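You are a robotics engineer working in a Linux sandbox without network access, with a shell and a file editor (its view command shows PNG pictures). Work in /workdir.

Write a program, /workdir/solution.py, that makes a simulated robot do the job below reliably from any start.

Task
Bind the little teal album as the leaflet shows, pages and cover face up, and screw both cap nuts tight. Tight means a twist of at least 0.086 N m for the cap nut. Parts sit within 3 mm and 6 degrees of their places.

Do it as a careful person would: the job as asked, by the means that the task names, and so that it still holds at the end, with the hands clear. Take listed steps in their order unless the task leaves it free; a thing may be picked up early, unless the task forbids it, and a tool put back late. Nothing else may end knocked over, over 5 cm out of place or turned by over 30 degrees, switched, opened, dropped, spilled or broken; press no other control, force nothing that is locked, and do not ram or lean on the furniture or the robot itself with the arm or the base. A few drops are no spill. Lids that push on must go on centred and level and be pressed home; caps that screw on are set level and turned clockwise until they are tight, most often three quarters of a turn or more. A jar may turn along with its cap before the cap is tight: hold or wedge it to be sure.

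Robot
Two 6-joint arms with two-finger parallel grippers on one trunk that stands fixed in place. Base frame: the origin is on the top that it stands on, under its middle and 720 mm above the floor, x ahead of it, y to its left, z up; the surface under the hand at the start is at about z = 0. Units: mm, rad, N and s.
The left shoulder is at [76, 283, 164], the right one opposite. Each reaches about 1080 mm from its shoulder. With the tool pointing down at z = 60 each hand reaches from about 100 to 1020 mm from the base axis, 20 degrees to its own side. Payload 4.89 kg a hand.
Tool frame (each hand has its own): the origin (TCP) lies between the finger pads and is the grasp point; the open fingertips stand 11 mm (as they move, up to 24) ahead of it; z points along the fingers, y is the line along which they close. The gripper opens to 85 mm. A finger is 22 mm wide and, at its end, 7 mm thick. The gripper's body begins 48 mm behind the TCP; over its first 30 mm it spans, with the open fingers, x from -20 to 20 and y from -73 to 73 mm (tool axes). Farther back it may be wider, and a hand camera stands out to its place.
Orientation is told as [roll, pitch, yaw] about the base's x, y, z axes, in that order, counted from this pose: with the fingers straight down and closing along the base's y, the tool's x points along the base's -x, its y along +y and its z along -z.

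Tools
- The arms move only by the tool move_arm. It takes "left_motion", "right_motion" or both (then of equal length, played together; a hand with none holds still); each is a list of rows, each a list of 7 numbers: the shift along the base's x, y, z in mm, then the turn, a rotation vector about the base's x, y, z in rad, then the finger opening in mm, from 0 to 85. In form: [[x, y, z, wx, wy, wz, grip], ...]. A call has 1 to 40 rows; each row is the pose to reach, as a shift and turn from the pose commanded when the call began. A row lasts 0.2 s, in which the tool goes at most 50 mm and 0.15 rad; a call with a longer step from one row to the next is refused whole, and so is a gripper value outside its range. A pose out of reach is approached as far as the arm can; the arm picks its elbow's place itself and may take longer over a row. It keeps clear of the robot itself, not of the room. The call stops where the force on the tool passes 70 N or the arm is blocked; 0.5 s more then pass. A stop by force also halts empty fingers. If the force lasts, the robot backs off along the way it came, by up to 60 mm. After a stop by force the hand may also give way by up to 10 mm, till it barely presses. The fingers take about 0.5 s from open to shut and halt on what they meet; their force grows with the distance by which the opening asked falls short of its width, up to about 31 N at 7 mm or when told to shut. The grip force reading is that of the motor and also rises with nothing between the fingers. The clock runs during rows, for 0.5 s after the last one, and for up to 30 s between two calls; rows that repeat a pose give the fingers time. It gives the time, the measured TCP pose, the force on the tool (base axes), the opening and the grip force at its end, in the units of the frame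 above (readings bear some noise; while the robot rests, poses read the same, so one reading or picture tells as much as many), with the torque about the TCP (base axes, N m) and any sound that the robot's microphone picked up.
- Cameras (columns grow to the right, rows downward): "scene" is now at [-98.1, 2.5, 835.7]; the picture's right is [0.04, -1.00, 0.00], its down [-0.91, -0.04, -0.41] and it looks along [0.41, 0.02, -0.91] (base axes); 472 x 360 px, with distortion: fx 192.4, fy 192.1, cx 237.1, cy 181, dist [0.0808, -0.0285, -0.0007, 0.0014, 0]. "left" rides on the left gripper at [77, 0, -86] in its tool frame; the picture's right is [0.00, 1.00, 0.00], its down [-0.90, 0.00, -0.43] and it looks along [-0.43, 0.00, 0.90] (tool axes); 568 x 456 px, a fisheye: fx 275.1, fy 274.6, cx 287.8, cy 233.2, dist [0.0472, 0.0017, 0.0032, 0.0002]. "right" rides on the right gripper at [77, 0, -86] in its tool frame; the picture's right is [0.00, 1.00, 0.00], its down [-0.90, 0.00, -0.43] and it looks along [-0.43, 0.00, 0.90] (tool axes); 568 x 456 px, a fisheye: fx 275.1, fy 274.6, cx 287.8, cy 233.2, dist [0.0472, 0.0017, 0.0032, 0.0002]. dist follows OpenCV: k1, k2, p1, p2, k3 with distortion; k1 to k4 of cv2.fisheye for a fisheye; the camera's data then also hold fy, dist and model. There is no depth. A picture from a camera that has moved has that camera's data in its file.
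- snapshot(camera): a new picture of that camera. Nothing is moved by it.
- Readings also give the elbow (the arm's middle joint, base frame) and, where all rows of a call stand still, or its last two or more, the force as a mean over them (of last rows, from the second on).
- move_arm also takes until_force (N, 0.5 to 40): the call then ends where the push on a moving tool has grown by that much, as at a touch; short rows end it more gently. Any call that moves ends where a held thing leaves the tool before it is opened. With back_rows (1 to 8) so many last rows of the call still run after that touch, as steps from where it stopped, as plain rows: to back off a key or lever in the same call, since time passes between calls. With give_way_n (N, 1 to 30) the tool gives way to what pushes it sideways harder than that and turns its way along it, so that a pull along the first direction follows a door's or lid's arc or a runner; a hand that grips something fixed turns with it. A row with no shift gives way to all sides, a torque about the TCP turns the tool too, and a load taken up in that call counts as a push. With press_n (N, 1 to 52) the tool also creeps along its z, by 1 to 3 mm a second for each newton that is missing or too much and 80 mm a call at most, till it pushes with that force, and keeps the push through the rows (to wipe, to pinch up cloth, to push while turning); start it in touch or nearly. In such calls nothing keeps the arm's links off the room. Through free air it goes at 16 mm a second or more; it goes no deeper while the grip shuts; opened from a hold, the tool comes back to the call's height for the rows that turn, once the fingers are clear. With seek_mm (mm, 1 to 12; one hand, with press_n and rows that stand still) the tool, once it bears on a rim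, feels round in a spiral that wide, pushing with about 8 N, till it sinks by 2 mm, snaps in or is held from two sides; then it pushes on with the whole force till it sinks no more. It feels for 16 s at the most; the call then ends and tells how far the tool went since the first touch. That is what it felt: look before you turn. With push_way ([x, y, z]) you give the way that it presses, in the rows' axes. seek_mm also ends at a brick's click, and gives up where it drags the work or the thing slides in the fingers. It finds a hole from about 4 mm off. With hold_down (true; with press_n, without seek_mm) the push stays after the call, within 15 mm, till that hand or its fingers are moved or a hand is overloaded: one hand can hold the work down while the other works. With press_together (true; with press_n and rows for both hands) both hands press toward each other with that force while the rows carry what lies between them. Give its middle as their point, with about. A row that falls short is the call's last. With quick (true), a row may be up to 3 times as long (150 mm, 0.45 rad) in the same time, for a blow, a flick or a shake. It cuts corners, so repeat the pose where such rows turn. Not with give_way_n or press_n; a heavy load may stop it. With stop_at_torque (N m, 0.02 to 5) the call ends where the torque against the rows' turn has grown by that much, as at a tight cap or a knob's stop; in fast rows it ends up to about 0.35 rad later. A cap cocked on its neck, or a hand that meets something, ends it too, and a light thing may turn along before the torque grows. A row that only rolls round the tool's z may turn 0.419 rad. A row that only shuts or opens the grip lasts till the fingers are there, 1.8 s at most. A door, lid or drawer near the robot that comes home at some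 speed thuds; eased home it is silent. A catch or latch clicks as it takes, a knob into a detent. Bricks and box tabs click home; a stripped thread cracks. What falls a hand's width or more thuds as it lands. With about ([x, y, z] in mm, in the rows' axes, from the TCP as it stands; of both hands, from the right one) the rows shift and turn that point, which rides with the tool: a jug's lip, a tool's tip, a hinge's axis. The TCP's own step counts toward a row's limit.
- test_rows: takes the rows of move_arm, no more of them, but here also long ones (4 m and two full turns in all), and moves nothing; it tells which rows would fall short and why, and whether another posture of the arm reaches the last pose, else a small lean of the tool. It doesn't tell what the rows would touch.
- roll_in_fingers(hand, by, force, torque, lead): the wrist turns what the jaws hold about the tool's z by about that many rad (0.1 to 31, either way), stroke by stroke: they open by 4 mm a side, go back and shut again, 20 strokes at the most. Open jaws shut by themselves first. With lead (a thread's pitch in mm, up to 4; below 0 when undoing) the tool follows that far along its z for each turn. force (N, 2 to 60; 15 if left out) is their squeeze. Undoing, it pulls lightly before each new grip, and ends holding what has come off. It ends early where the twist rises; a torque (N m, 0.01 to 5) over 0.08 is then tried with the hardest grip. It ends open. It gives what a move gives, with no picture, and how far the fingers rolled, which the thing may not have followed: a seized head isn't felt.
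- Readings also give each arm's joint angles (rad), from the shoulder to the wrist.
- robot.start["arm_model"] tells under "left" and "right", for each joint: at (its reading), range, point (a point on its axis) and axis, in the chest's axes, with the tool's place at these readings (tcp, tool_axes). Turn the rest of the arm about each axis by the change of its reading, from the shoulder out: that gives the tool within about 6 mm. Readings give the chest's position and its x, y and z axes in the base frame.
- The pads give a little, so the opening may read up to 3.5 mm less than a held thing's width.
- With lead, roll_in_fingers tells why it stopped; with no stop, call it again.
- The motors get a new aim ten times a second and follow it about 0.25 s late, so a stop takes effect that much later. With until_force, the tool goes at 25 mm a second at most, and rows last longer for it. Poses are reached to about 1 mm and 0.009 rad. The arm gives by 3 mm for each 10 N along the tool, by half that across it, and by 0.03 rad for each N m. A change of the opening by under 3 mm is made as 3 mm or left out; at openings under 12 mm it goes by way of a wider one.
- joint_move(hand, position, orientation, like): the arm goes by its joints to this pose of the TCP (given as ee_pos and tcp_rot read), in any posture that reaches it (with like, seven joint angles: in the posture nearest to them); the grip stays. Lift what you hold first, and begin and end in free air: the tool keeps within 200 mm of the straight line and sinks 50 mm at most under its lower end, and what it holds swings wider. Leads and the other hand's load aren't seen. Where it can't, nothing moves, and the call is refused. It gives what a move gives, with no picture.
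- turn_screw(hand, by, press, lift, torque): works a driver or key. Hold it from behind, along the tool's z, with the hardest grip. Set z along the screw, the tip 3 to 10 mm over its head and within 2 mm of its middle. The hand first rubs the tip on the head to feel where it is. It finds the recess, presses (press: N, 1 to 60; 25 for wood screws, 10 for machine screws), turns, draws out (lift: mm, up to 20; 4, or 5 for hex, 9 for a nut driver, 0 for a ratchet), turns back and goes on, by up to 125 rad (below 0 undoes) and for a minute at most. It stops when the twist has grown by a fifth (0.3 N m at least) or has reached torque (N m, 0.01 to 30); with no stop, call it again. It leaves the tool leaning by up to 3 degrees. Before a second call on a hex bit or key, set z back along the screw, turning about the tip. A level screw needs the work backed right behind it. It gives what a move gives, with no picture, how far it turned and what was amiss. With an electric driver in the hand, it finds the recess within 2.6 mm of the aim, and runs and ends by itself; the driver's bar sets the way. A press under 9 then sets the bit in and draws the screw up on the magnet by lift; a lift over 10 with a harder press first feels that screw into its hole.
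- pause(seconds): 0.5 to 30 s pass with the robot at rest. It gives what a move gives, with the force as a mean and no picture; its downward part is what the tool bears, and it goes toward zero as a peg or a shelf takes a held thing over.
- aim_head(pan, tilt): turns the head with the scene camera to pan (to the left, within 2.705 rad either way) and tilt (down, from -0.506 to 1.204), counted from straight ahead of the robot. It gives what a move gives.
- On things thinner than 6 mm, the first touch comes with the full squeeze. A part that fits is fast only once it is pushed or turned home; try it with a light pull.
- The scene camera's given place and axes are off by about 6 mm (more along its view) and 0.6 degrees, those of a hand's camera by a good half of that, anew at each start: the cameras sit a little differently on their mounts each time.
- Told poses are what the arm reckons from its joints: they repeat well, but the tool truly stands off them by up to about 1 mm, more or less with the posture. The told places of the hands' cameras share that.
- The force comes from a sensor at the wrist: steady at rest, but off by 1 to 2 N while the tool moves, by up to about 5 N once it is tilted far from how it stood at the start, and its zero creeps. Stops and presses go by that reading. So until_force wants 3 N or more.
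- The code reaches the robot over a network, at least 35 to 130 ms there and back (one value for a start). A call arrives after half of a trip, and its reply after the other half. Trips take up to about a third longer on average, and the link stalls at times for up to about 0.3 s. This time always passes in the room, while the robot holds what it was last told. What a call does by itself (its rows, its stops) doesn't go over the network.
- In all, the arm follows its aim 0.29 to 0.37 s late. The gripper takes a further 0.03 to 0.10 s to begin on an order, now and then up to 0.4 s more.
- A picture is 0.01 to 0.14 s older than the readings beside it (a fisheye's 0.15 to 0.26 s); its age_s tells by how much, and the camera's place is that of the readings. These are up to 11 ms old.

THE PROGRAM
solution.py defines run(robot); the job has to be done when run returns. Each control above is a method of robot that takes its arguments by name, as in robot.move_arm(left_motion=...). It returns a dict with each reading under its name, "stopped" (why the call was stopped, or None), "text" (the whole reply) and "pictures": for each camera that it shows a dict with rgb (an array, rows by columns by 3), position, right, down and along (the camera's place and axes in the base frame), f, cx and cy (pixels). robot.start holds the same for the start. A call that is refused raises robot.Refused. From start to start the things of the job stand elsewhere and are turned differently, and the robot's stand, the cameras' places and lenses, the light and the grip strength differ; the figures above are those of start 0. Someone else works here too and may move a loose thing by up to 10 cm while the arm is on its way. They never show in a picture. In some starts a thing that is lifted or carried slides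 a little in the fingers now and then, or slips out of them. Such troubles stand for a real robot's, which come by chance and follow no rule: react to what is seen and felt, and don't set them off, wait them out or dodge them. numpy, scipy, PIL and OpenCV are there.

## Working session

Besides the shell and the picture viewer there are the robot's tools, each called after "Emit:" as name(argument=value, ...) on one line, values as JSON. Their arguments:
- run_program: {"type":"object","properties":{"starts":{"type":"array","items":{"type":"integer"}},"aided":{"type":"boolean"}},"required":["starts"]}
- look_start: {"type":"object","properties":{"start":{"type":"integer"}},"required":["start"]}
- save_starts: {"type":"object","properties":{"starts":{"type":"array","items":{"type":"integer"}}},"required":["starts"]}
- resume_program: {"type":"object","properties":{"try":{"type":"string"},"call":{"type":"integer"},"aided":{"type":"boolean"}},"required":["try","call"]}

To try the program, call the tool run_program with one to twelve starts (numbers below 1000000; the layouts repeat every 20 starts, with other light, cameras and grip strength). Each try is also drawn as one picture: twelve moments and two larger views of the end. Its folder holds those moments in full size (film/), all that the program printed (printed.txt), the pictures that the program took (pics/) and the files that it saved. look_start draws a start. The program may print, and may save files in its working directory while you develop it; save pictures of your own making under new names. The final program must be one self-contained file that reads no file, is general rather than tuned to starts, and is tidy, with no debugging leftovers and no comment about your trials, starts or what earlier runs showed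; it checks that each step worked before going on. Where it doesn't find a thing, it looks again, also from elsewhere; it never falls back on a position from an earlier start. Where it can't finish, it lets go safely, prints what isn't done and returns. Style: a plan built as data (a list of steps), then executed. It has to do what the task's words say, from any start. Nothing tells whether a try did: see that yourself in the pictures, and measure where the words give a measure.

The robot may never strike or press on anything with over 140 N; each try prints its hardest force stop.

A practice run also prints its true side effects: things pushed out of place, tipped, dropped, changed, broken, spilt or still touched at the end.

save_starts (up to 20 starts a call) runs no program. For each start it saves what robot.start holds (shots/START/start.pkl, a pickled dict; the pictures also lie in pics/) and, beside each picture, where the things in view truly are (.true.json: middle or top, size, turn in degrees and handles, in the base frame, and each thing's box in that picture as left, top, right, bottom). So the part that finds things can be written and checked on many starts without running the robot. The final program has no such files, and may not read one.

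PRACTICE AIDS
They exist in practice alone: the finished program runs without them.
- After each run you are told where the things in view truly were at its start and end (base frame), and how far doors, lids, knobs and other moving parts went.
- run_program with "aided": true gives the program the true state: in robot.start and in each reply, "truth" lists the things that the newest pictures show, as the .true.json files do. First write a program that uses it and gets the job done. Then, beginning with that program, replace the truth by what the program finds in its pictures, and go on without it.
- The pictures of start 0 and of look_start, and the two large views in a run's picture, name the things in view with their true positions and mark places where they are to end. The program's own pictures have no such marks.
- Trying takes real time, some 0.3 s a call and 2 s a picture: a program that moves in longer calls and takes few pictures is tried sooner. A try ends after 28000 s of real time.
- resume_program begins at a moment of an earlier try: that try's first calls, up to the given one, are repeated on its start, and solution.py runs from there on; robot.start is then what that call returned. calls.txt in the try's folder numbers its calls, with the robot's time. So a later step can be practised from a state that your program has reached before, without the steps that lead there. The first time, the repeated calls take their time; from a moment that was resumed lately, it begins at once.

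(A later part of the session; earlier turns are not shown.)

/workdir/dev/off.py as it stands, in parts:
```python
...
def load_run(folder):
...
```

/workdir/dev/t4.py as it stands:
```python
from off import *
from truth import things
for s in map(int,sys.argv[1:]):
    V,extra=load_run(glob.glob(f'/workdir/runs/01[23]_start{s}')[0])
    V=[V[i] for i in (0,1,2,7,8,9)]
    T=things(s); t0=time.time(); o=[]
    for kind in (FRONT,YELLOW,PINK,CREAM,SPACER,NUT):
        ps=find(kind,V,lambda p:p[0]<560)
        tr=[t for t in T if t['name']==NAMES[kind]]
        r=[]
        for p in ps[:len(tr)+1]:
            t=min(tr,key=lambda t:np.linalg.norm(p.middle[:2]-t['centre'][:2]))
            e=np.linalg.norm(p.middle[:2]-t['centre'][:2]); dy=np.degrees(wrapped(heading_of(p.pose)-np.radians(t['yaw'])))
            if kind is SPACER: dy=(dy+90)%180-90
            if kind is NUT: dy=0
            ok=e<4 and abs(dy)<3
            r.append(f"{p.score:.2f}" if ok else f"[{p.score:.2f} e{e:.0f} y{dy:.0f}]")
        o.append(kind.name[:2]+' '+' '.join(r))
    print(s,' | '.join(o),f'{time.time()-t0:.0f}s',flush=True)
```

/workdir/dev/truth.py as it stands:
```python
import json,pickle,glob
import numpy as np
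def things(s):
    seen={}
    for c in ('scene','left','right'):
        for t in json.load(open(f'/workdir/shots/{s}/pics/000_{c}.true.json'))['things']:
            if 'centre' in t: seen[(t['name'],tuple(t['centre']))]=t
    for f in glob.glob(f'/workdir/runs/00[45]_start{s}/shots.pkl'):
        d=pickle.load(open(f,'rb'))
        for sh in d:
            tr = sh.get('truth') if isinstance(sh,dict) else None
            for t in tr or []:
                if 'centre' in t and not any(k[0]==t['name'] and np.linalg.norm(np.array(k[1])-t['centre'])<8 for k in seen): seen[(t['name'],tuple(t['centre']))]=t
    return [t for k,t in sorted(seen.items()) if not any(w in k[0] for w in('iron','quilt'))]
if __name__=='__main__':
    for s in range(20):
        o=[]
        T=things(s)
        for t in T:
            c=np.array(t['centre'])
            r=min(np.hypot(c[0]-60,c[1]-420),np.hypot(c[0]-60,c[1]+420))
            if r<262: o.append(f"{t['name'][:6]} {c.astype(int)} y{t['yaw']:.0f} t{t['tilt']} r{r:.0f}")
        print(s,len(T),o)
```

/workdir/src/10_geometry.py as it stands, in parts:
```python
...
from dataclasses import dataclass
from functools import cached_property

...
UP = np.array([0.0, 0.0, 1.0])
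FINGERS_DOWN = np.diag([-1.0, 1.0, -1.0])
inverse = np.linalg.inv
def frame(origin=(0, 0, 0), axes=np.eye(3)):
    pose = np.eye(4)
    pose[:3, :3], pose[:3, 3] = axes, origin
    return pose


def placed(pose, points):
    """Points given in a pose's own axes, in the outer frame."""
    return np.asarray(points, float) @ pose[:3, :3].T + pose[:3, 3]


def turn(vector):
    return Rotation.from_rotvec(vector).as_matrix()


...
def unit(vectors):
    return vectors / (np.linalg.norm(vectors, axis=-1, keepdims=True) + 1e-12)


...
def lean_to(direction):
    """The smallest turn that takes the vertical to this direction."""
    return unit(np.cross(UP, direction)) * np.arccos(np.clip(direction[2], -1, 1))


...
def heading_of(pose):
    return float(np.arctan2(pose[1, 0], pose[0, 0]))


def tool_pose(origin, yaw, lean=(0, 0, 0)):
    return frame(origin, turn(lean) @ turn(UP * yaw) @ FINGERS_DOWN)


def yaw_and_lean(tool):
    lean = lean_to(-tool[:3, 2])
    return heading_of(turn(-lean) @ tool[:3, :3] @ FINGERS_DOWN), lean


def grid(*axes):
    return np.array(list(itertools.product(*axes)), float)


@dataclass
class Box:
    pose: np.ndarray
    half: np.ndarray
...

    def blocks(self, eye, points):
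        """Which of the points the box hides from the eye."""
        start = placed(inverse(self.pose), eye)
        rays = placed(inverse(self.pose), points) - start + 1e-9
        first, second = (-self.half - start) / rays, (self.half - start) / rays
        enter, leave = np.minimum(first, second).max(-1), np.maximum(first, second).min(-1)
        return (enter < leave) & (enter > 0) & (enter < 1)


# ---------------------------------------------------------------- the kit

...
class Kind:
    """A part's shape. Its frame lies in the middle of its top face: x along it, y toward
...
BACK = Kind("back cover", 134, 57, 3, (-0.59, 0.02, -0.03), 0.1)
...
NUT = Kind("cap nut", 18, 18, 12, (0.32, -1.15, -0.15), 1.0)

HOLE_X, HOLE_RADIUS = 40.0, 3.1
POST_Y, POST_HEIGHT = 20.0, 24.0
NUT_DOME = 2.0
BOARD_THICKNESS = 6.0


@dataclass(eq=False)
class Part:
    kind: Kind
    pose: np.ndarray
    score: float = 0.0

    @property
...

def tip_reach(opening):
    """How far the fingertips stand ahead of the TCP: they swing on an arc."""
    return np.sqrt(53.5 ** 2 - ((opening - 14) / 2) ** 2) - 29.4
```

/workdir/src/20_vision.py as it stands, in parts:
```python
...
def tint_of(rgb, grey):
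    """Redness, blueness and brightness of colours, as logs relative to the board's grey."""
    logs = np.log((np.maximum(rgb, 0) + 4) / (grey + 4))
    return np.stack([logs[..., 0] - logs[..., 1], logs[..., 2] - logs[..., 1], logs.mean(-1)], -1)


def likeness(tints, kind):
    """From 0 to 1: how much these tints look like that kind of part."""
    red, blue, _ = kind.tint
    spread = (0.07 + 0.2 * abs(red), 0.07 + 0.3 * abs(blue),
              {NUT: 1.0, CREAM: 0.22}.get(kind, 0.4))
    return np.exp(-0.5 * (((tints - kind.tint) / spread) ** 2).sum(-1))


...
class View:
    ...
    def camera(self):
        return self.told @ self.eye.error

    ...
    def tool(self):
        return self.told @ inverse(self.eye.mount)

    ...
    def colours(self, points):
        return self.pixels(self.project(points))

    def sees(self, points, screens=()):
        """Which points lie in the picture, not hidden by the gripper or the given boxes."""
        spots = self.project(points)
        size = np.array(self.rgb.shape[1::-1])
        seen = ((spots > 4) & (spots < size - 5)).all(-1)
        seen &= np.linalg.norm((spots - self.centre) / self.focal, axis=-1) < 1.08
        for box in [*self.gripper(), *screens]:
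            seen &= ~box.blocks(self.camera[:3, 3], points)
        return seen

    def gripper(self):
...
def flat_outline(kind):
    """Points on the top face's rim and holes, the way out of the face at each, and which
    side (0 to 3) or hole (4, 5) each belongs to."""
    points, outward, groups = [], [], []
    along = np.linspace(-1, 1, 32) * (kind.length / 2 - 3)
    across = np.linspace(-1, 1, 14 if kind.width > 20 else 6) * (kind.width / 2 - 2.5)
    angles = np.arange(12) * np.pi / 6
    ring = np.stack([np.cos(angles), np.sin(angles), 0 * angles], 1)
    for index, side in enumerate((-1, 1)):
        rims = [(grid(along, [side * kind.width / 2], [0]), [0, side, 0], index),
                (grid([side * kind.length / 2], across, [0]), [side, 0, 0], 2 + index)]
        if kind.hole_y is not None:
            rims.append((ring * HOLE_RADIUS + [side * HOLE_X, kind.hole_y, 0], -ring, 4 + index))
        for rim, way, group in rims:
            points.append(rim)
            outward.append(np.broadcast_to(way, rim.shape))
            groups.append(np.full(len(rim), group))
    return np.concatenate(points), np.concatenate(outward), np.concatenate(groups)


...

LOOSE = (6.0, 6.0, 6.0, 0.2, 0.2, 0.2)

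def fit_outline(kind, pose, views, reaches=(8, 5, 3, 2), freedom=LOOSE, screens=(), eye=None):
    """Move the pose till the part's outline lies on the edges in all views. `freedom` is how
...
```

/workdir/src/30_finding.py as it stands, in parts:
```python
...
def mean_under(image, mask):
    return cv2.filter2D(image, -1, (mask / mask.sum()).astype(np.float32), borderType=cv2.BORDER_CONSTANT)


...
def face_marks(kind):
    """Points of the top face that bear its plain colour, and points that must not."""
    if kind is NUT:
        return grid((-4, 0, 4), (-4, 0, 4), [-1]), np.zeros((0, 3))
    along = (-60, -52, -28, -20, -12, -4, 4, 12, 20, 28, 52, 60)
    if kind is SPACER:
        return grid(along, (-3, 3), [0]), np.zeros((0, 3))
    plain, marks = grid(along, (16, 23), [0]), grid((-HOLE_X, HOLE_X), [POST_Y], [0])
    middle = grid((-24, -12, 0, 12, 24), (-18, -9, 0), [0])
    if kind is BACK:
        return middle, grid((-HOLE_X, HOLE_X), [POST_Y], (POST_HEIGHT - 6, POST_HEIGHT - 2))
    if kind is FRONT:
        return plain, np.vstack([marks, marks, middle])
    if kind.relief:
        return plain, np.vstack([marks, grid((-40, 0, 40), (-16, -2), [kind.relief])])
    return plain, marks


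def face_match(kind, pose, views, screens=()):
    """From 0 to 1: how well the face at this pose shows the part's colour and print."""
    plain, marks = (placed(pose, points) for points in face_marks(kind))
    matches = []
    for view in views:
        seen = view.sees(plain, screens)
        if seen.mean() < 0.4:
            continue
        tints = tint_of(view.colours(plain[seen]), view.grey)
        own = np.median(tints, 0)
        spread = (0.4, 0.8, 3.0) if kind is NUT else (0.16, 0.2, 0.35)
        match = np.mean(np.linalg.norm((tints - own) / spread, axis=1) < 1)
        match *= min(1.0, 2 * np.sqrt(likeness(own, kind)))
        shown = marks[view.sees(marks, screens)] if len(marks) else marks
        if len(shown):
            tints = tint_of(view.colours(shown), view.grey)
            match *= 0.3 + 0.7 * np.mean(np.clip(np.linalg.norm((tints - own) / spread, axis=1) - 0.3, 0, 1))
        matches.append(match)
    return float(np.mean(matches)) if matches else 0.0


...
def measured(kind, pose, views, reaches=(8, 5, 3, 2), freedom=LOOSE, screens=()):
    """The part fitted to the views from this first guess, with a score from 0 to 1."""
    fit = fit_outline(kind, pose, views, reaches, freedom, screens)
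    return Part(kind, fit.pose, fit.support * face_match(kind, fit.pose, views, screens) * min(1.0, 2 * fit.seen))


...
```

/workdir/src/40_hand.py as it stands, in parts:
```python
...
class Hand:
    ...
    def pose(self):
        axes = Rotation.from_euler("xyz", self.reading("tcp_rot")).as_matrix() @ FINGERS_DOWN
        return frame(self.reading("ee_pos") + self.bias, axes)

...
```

View /workdir/pics/a.png

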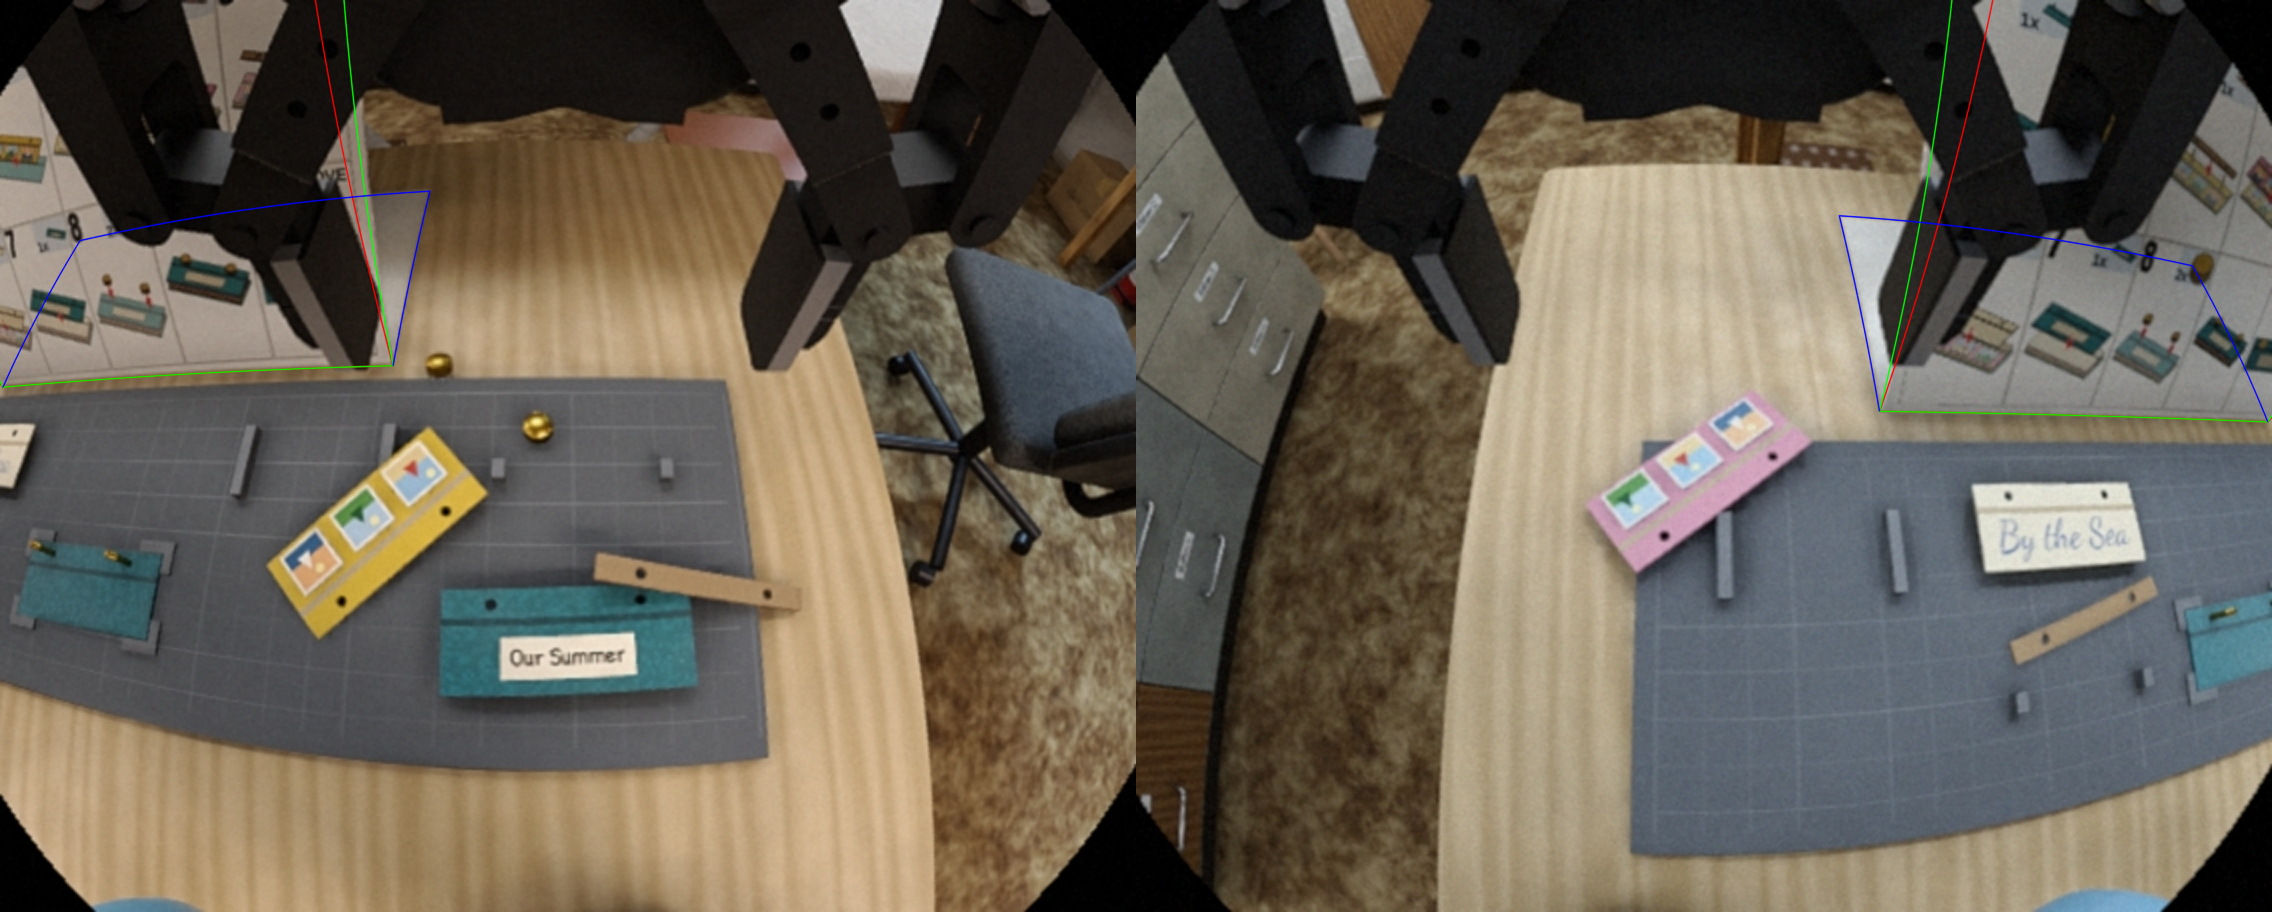

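View /workdir/pics/b.png

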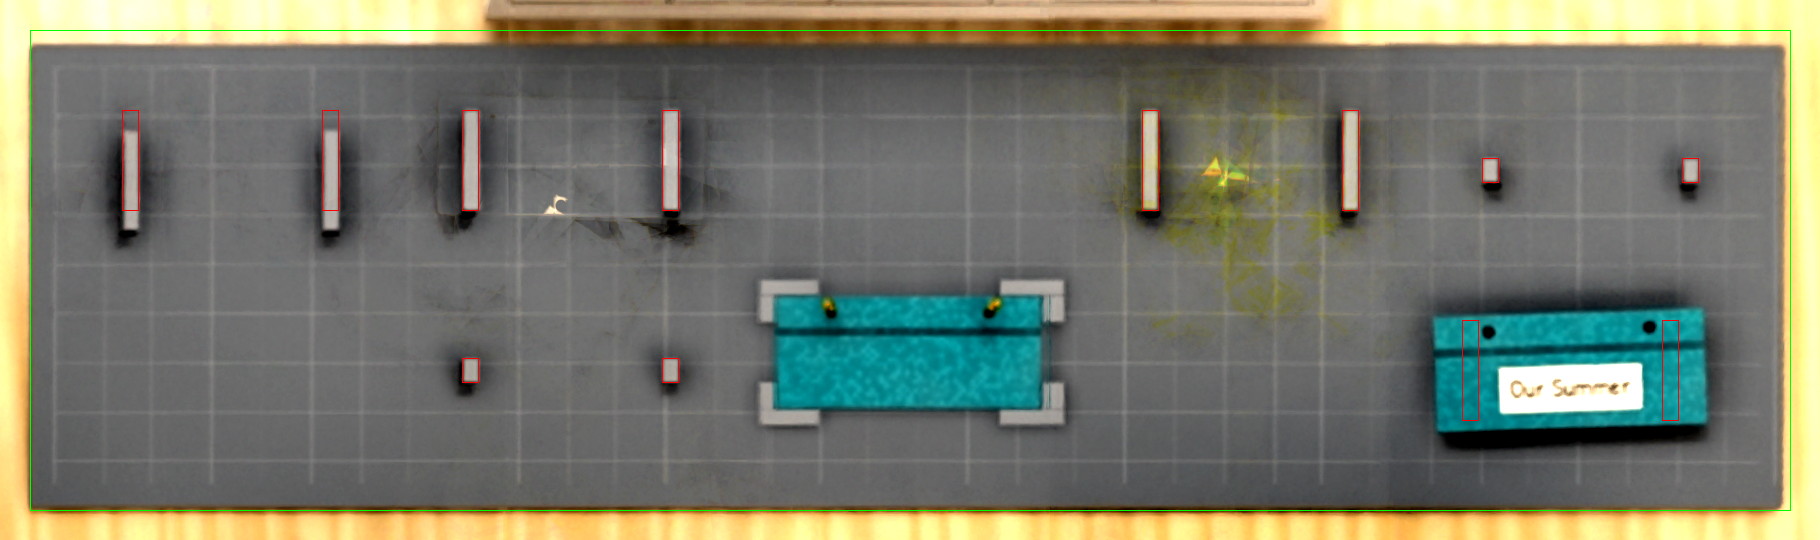

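```bash
cd /workdir && python3 - <<'EOF'
s=open('src/10_geometry.py').read()
i=s.index('def tool_pose'); j=s.index('def grid(')
s=s[:i]+'''def tool_pose(origin, yaw, lean=(0, 0, 0)):
    """Fingers down, then leaned, then turned about the vertical."""
    return frame(origin, turn(UP * yaw) @ turn(lean) @ FINGERS_DOWN)


def yaw_and_lean(tool):
    lean = lean_to(-tool[:3, 2])
    yaw = heading_of(turn(-lean) @ tool[:3, :3] @ FINGERS_DOWN)
    return yaw, turn(-UP * yaw) @ lean


def advanced(tool, distance):
    return tool @ frame((0, 0, distance))


'''+s[j:]
i=s.index('    def blocks(self'); j=s.index('# ---------------------------------------------------------------- the kit')
s=s[:i]+'''    def widened(self, margin):
        return Box(self.pose, self.half + (margin, margin, 0))

    def corners(self):
        return placed(self.pose, grid((-1, 1), (-1, 1), (-1, 1)) * self.half)

    def entry(self, starts, rays):
        """After how many ray lengths each ray enters the box; infinite where it misses."""
        starts, rays = placed(inverse(self.pose), starts), rays @ self.pose[:3, :3] + 1e-9
        first, second = (-self.half - starts) / rays, (self.half - starts) / rays
        enter, leave = np.minimum(first, second).max(-1), np.maximum(first, second).min(-1)
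        return np.where((enter < leave) & (enter > 0), enter, np.inf)


'''+s[j:]
s=s.replace('''HOLE_X, HOLE_RADIUS''','''BOARD = Kind("board", 880, 240, 6, (0.0, 0.0, 0.0), 0.3)

HOLE_X, HOLE_RADIUS''').replace('1.0)\n\nBOARD =','1.0)\nBOARD =')
s=s.replace('BOARD_THICKNESS = 6.0\n','')
i=s.index('def tip_reach')
s=s[:i]+'''# ---------------------------------------------------------------- the gripper

FINGER_WIDTH, FINGER_THICKNESS = 22.0, 7.0


def tip_reach(opening):
    """How far the fingertips stand ahead of the TCP: they swing on an arc."""
    return np.sqrt(53.5 ** 2 - ((opening - 14) / 2) ** 2) - 29.4


@cache
def finger_points(opening):
    """Points on the fingers' tips and outer sides, in the tool frame."""
    gap, tip = opening / 2, tip_reach(opening)
    across = np.linspace(-0.5, 0.5, 5) * FINGER_WIDTH
    profile = ((0, 0), (FINGER_THICKNESS / 2, 0), (FINGER_THICKNESS, 0), (11, 14), (15, 24), (21, 34))
    return np.array([(x, side * (gap + out), tip - back)
                     for side in (-1, 1) for out, back in profile for x in across])


BODY_POINTS = np.vstack([
    grid((-20, 20), (-73, -40, 40, 73), (-45, -75)),
    grid((60, 100), (-22, 22), (-72, -115)),
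    grid((-42, 0, 42), (-42, 0, 42), (-100, -160, -220, -280)),
])


'''
s=s.replace('import cached_property','import cache, cached_property')
open('src/10_geometry.py','w').write(s)

s=open('src/20_vision.py').read()
s=s.replace('BOARD_THICKNESS','BOARD.thickness')
s=s.replace('''        for box in [*self.gripper(), *screens]:
            seen &= ~box.blocks(self.camera[:3, 3], points)
''','''        eye = self.camera[:3, 3]
        for box in [*self.gripper(), *screens]:
            seen &= box.entry(eye, points - eye) >= 1
''')
s=s.replace("14 if kind.width > 20 else 6","14 if kind.width > 20 else 6")
open('src/20_vision.py','w').write(s)

s=open('src/30_finding.py').read()
s=s.replace('''        return grid(along, (-3, 3), [0]), np.zeros((0, 3))''','''        return grid(along, (-3, 3), [0]), grid((-HOLE_X, HOLE_X), [0], [-0.5])''')
s=s.replace("return grid((-4, 0, 4), (-4, 0, 4), [-1])","return grid((-5, -2.5, 0, 2.5, 5), (-5, -2.5, 0, 2.5, 5), [-1])")
s=s.replace('''        if seen.mean() < 0.4:
            continue
        tints = tint_of(view.colours(plain[seen]), view.grey)
        own = np.median(tints, 0)
        spread = (0.4, 0.8, 3.0) if kind is NUT else (0.16, 0.2, 0.35)
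        match = np.mean(np.linalg.norm((tints - own) / spread, axis=1) < 1)
        match *= min(1.0, 2 * np.sqrt(likeness(own, kind)))
''','''        facing = unit(view.camera[:3, 3] - pose[:3, 3]) @ pose[:3, 2]
        if seen.mean() < 0.3 or facing < 0.3:
            continue
        tints = tint_of(view.colours(plain[seen]), view.grey)
        own, spread = np.median(tints, 0), (0.16, 0.2, 0.35)
        if kind is NUT:
            match = min(1.0, tints[:, 2].std() / 0.2)    # brass shines unevenly
        else:
            match = np.mean(np.linalg.norm((tints - own) / spread, axis=1) < 1)
        match *= min(1.0, 2 * np.sqrt(likeness(own, kind)))
''')
s=s.replace('''    fit = fit_outline(kind, pose, views, reaches, freedom, screens)
''','''    if kind is NUT:
        freedom = (*freedom[:3], FIXED, FIXED, FIXED)
    fit = fit_outline(kind, pose, views, reaches, freedom, screens)
''')
s+='''def find_leaflet(board, views):
    """The middle of the leaflet's foot: a pale strip on the wood behind the board."""
    x, y = np.meshgrid(np.arange(-380, 381, 2.0), np.arange(BOARD.width / 2 + 2, 290, 2.0))
    points = placed(board, np.stack([x, y, np.full_like(x, 2 - BOARD.thickness)], -1))
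    pale = []
    for view in views:
        tints = tint_of(view.colours(points), view.grey)
        paleness = np.clip((tints[..., 1] - tints[..., 0] + 0.46) / 0.14, 0, 1)
        pale.append(np.where(view.sees(points), paleness, 1.0))
    pale = np.sort(pale, 0)[:2].mean(0).astype(np.float32)
    along, behind = np.meshgrid(np.abs(np.arange(-115, 116) * 2.0), np.arange(-15, 16) * 2.0)
    end, strip = LEAFLET_LENGTH / 2, behind > 0
    scores = mean_under(pale, strip & (along < end)) + mean_under(pale, strip & (along < end) & (along > end - 20)) \\
        - mean_under(pale, strip & (along > end)) - mean_under(pale, ~strip & (behind > -10) & (along < end))
    row, column = np.unravel_index(scores.argmax(), scores.shape)
    if scores[row, column] < 0.7:
        return None
    return board @ frame((x[row, column], y[row, column], -BOARD.thickness))


'''
open('src/30_finding.py','w').write(s)
s=open('src/20_vision.py').read()
s=s.replace("LOOSE = (6.0, 6.0, 6.0, 0.2, 0.2, 0.2)","FIXED = 1e-4\nLOOSE = (6.0, 6.0, 6.0, 0.2, 0.2, 0.2)\nLYING = (10.0, 10.0, FIXED, FIXED, FIXED, 0.1)")
open('src/20_vision.py','w').write(s)
s=open('src/10_geometry.py').read()
s=s.replace("NUT_DOME = 2.0\n",'''NUT_DOME = 2.0
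LEAFLET_LENGTH, LEAFLET_DEPTH, LEAFLET_HEIGHT, LEAFLET_LEAN = 420.0, 193.0, 300.0, 0.44

# The board's make: where the back cover sits in its frame, and its rests (x, y, length).
JIG_Y = -40.0
RESTS = [(side * x, 55, 50) for side in (-1, 1) for x in (120, 220)] + [
    (-290, 45, 50), (-390, 45, 50), (280, -50, 50), (380, -50, 50),
    (290, 50, 12), (390, 50, 12), (-120, -50, 12), (-220, -50, 12)]
REST_WIDTH, REST_HEIGHT = 8.0, 10.0
''')
open('src/10_geometry.py','w').write(s)
EOF
cat > dev/t7.py <<'EOF'
from off import *
from truth import things
for s in map(int,sys.argv[1:]):
    V,ex=load_run(glob.glob(f'/workdir/runs/01[23]_start{s}')[0])
    o=[]
    for n,b in (('left',0),('right',7)):
        eye=V[b].eye; e0=eye.error.copy()
        f=fit_outline(BACK,ex[n],V[b:b+7],(4,3,2,2),LYING,eye=eye); ex[n]=f.pose
        o.append(f"{np.degrees(heading_of(f.pose)):.2f} {eye.error[:3,3]-e0[:3,3]}")
    V=[V[i] for i in (0,1,2,7,8,9)]
    T=things(s)
    f=fit_outline(BOARD,ex['left']@frame((0,40,-3)),V,(8,5,3,2),LYING)
    lf=find_leaflet(f.pose,V); t=[t for t in T if 'leaflet' in t['name']][0]; b=[t for t in T if 'project' in t['name']][0]
    print(s,*o,'board',f.pose[:2,3]-b['centre'][:2],f"{np.degrees(heading_of(f.pose)):.2f} {f.support:.2f}",'leaf',None if lf is None else lf[:2,3]-t['centre'][:2]+[96.5,0],flush=True)
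EOF
cd dev && python3 t7.py $(seq 0 19); sed -i 's/for kind in (FRONT,YELLOW,PINK,CREAM,SPACER,NUT)/for kind in (SPACER,NUT)/' t4.py; (OMP_NUM_THREADS=1 python3 t4.py $(seq 0 9) > /tmp/a.txt & OMP_NUM_THREADS=1 python3 t4.py $(seq 10 19) > /tmp/b.txt; wait; cat /tmp/a.txt /tmp/b.txt)
```

```text
0 -90.13 [ 0.29  0.21 -0.  ] -90.05 [-0.07  0.66  0.04] board [0.1  0.13] -90.07 0.90 leaf [ 0.6  -0.04]
1 -90.01 [0.32 0.04 0.04] -90.16 [ 0.92 -0.07  0.1 ] board [-0.21  0.44] -90.16 0.86 leaf [0.29 0.06]
2 -89.94 [-0.3   0.03 -0.06] -89.92 [ 0.47 -0.19  0.08] board [-0.76  0.42] -89.99 0.86 leaf [-0.26  0.44]
3 -90.16 [-0.37 -0.51  0.23] -90.00 [-0.08 -0.27  0.06] board [-0.1   0.56] -90.11 0.76 leaf [ 0.4 -1.7]
4 -90.05 [ 0.19 -0.1  -0.03] -90.04 [0.42 0.37 0.09] board [0.22 0.14] -90.02 0.92 leaf [0.72 0.1 ]
5 -90.01 [-0.89 -0.04 -0.08] -90.04 [ 0.17 -0.08  0.02] board [-0.5 -0.5] -89.94 0.93 leaf [ 0.   -0.36]
6 -90.05 [-0.3  -0.18  0.03] -90.13 [-0.62  0.18  0.06] board [-0.25  0.41] -90.04 0.88 leaf [ 0.25 -1.67]
7 -90.23 [-0.33 -0.15 -0.07] -90.11 [0.16 0.05 0.05] board [-0.18 -0.96] -90.03 0.81 leaf [ 0.32 -1.04]
8 -90.12 [ 0.03 -0.13  0.05] -90.06 [0.27 0.09 0.05] board [-0.64 -0.33] -90.01 0.93 leaf [-0.14 -2.36]
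9 -90.07 [ 0.29 -0.31 -0.07] -90.13 [ 0.4  -0.24  0.02] board [-0.79  0.04] -90.05 0.85 leaf [-0.28  1.91]
10 -90.06 [-0.13 -0.05 -0.03] -90.01 [ 0.53 -0.04  0.05] board [-0.02 -0.37] -89.94 0.84 leaf [ 0.48 -0.22]
11 -90.08 [-0.83  0.06 -0.05] -90.08 [ 0.45 -0.06 -0.01] board [-0.66  0.1 ] -90.02 0.88 leaf [-0.16  0.06]
12 -90.06 [ 0.37 -0.07 -0.07] -90.07 [-0.44 -0.12  0.01] board [0.4  0.25] -90.03 0.83 leaf [0.9  0.18]
13 -90.06 [ 0.15 -0.04  0.03] -90.05 [-0.5  -0.32  0.08] board [-0.25 -0.25] -89.97 0.89 leaf [ 0.25 -2.19]
14 -90.12 [-0.37 -0.16  0.07] -90.15 [-0.06 -0.04  0.16] board [-0.54  0.01] -90.06 0.89 leaf [-0.04 -0.13]
15 -90.02 [-0.63 -0.05  0.09] -90.09 [-0.4   0.    0.09] board [-0.18 -0.65] -90.00 0.95 leaf [ 0.32 -0.65]
16 -90.07 [-0.28 -0.29  0.09] -90.01 [ 0.57 -0.41  0.12] board [-0.77  0.37] -89.95 0.80 leaf [ 0.67 -1.5 ]
17 -90.20 [ 0.15  0.12 -0.02] -90.08 [ 0.33 -0.04 -0.02] board [-0.3  -0.46] -90.03 0.89 leaf [ 0.19 -0.53]
18 -90.03 [-0.9  -0.1   0.08] -90.07 [0.31 0.4  0.05] board [-0.23 -0.53] -89.95 0.84 leaf [ 0.27 -0.4 ]
19 -90.06 [-0.13 -0.17 -0.07] -90.15 [-0.6  -0.38  0.01] board [-0.34 -0.05] -90.05 0.92 leaf [ 0.15 -4.17]
0 sp 0.99 0.93 [0.27 e243 y-72] | ca 0.78 0.71 [0.39 e153 y0] 3s
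1 sp 0.91 0.83 [0.25 e254 y-36] | ca 0.71 0.69 [0.24 e119 y0] 4s
2 sp 0.95 0.95 | ca 0.85 0.76 [0.30 e221 y0] 3s
3 sp 0.99 0.92 [0.23 e215 y80] | ca 0.78 0.50 [0.20 e177 y0] 3s
4 sp 1.00 0.93 [0.30 e197 y-30] | ca 0.85 0.80 [0.17 e109 y0] 4s
5 sp [0.99 e5 y5] 0.87 [0.19 e247 y28] | ca 0.88 0.74 [0.23 e118 y0] 3s
6 sp 1.00 0.93 [0.24 e199 y-85] | ca 0.75 0.61 [0.23 e194 y0] 3s
7 sp 1.00 0.83 [0.22 e285 y-11] | ca 0.89 0.64 [0.20 e162 y0] 4s
8 sp 0.98 0.97 [0.27 e279 y5] | ca 0.71 0.57 [0.46 e59 y0] 4s
9 sp 0.97 0.97 [0.15 e145 y66] | ca 0.91 0.76 [0.32 e104 y0] 3s
10 sp 0.95 0.83 [0.13 e189 y74] | ca 0.67 0.56 [0.27 e183 y0] 3s
11 sp 1.00 0.93 | ca 0.79 0.75 [0.31 e98 y0] 3s
12 sp 0.98 0.95 [0.27 e80 y2] | ca 0.89 0.76 [0.36 e224 y0] 3s
13 sp 1.00 0.99 [0.27 e247 y-31] | ca 0.83 0.71 [0.29 e135 y0] 3s
14 sp 0.98 0.91 | ca 0.79 0.56 [0.16 e214 y0] 3s
15 sp 1.00 0.86 [0.30 e248 y-33] | ca 0.82 0.79 [0.33 e191 y0] 3s
16 sp 0.95 0.94 [0.21 e128 y-15] | ca 0.83 0.80 [0.22 e55 y0] 5s
17 sp 1.00 0.99 | ca 0.79 0.61 [0.33 e125 y0] 3s
18 sp 1.00 0.91 | ca 0.89 0.77 [0.32 e116 y0] 3s
19 sp 0.84 0.84 [0.28 e211 y16] | ca 0.77 0.77 [0.31 e106 y0] 5s
```

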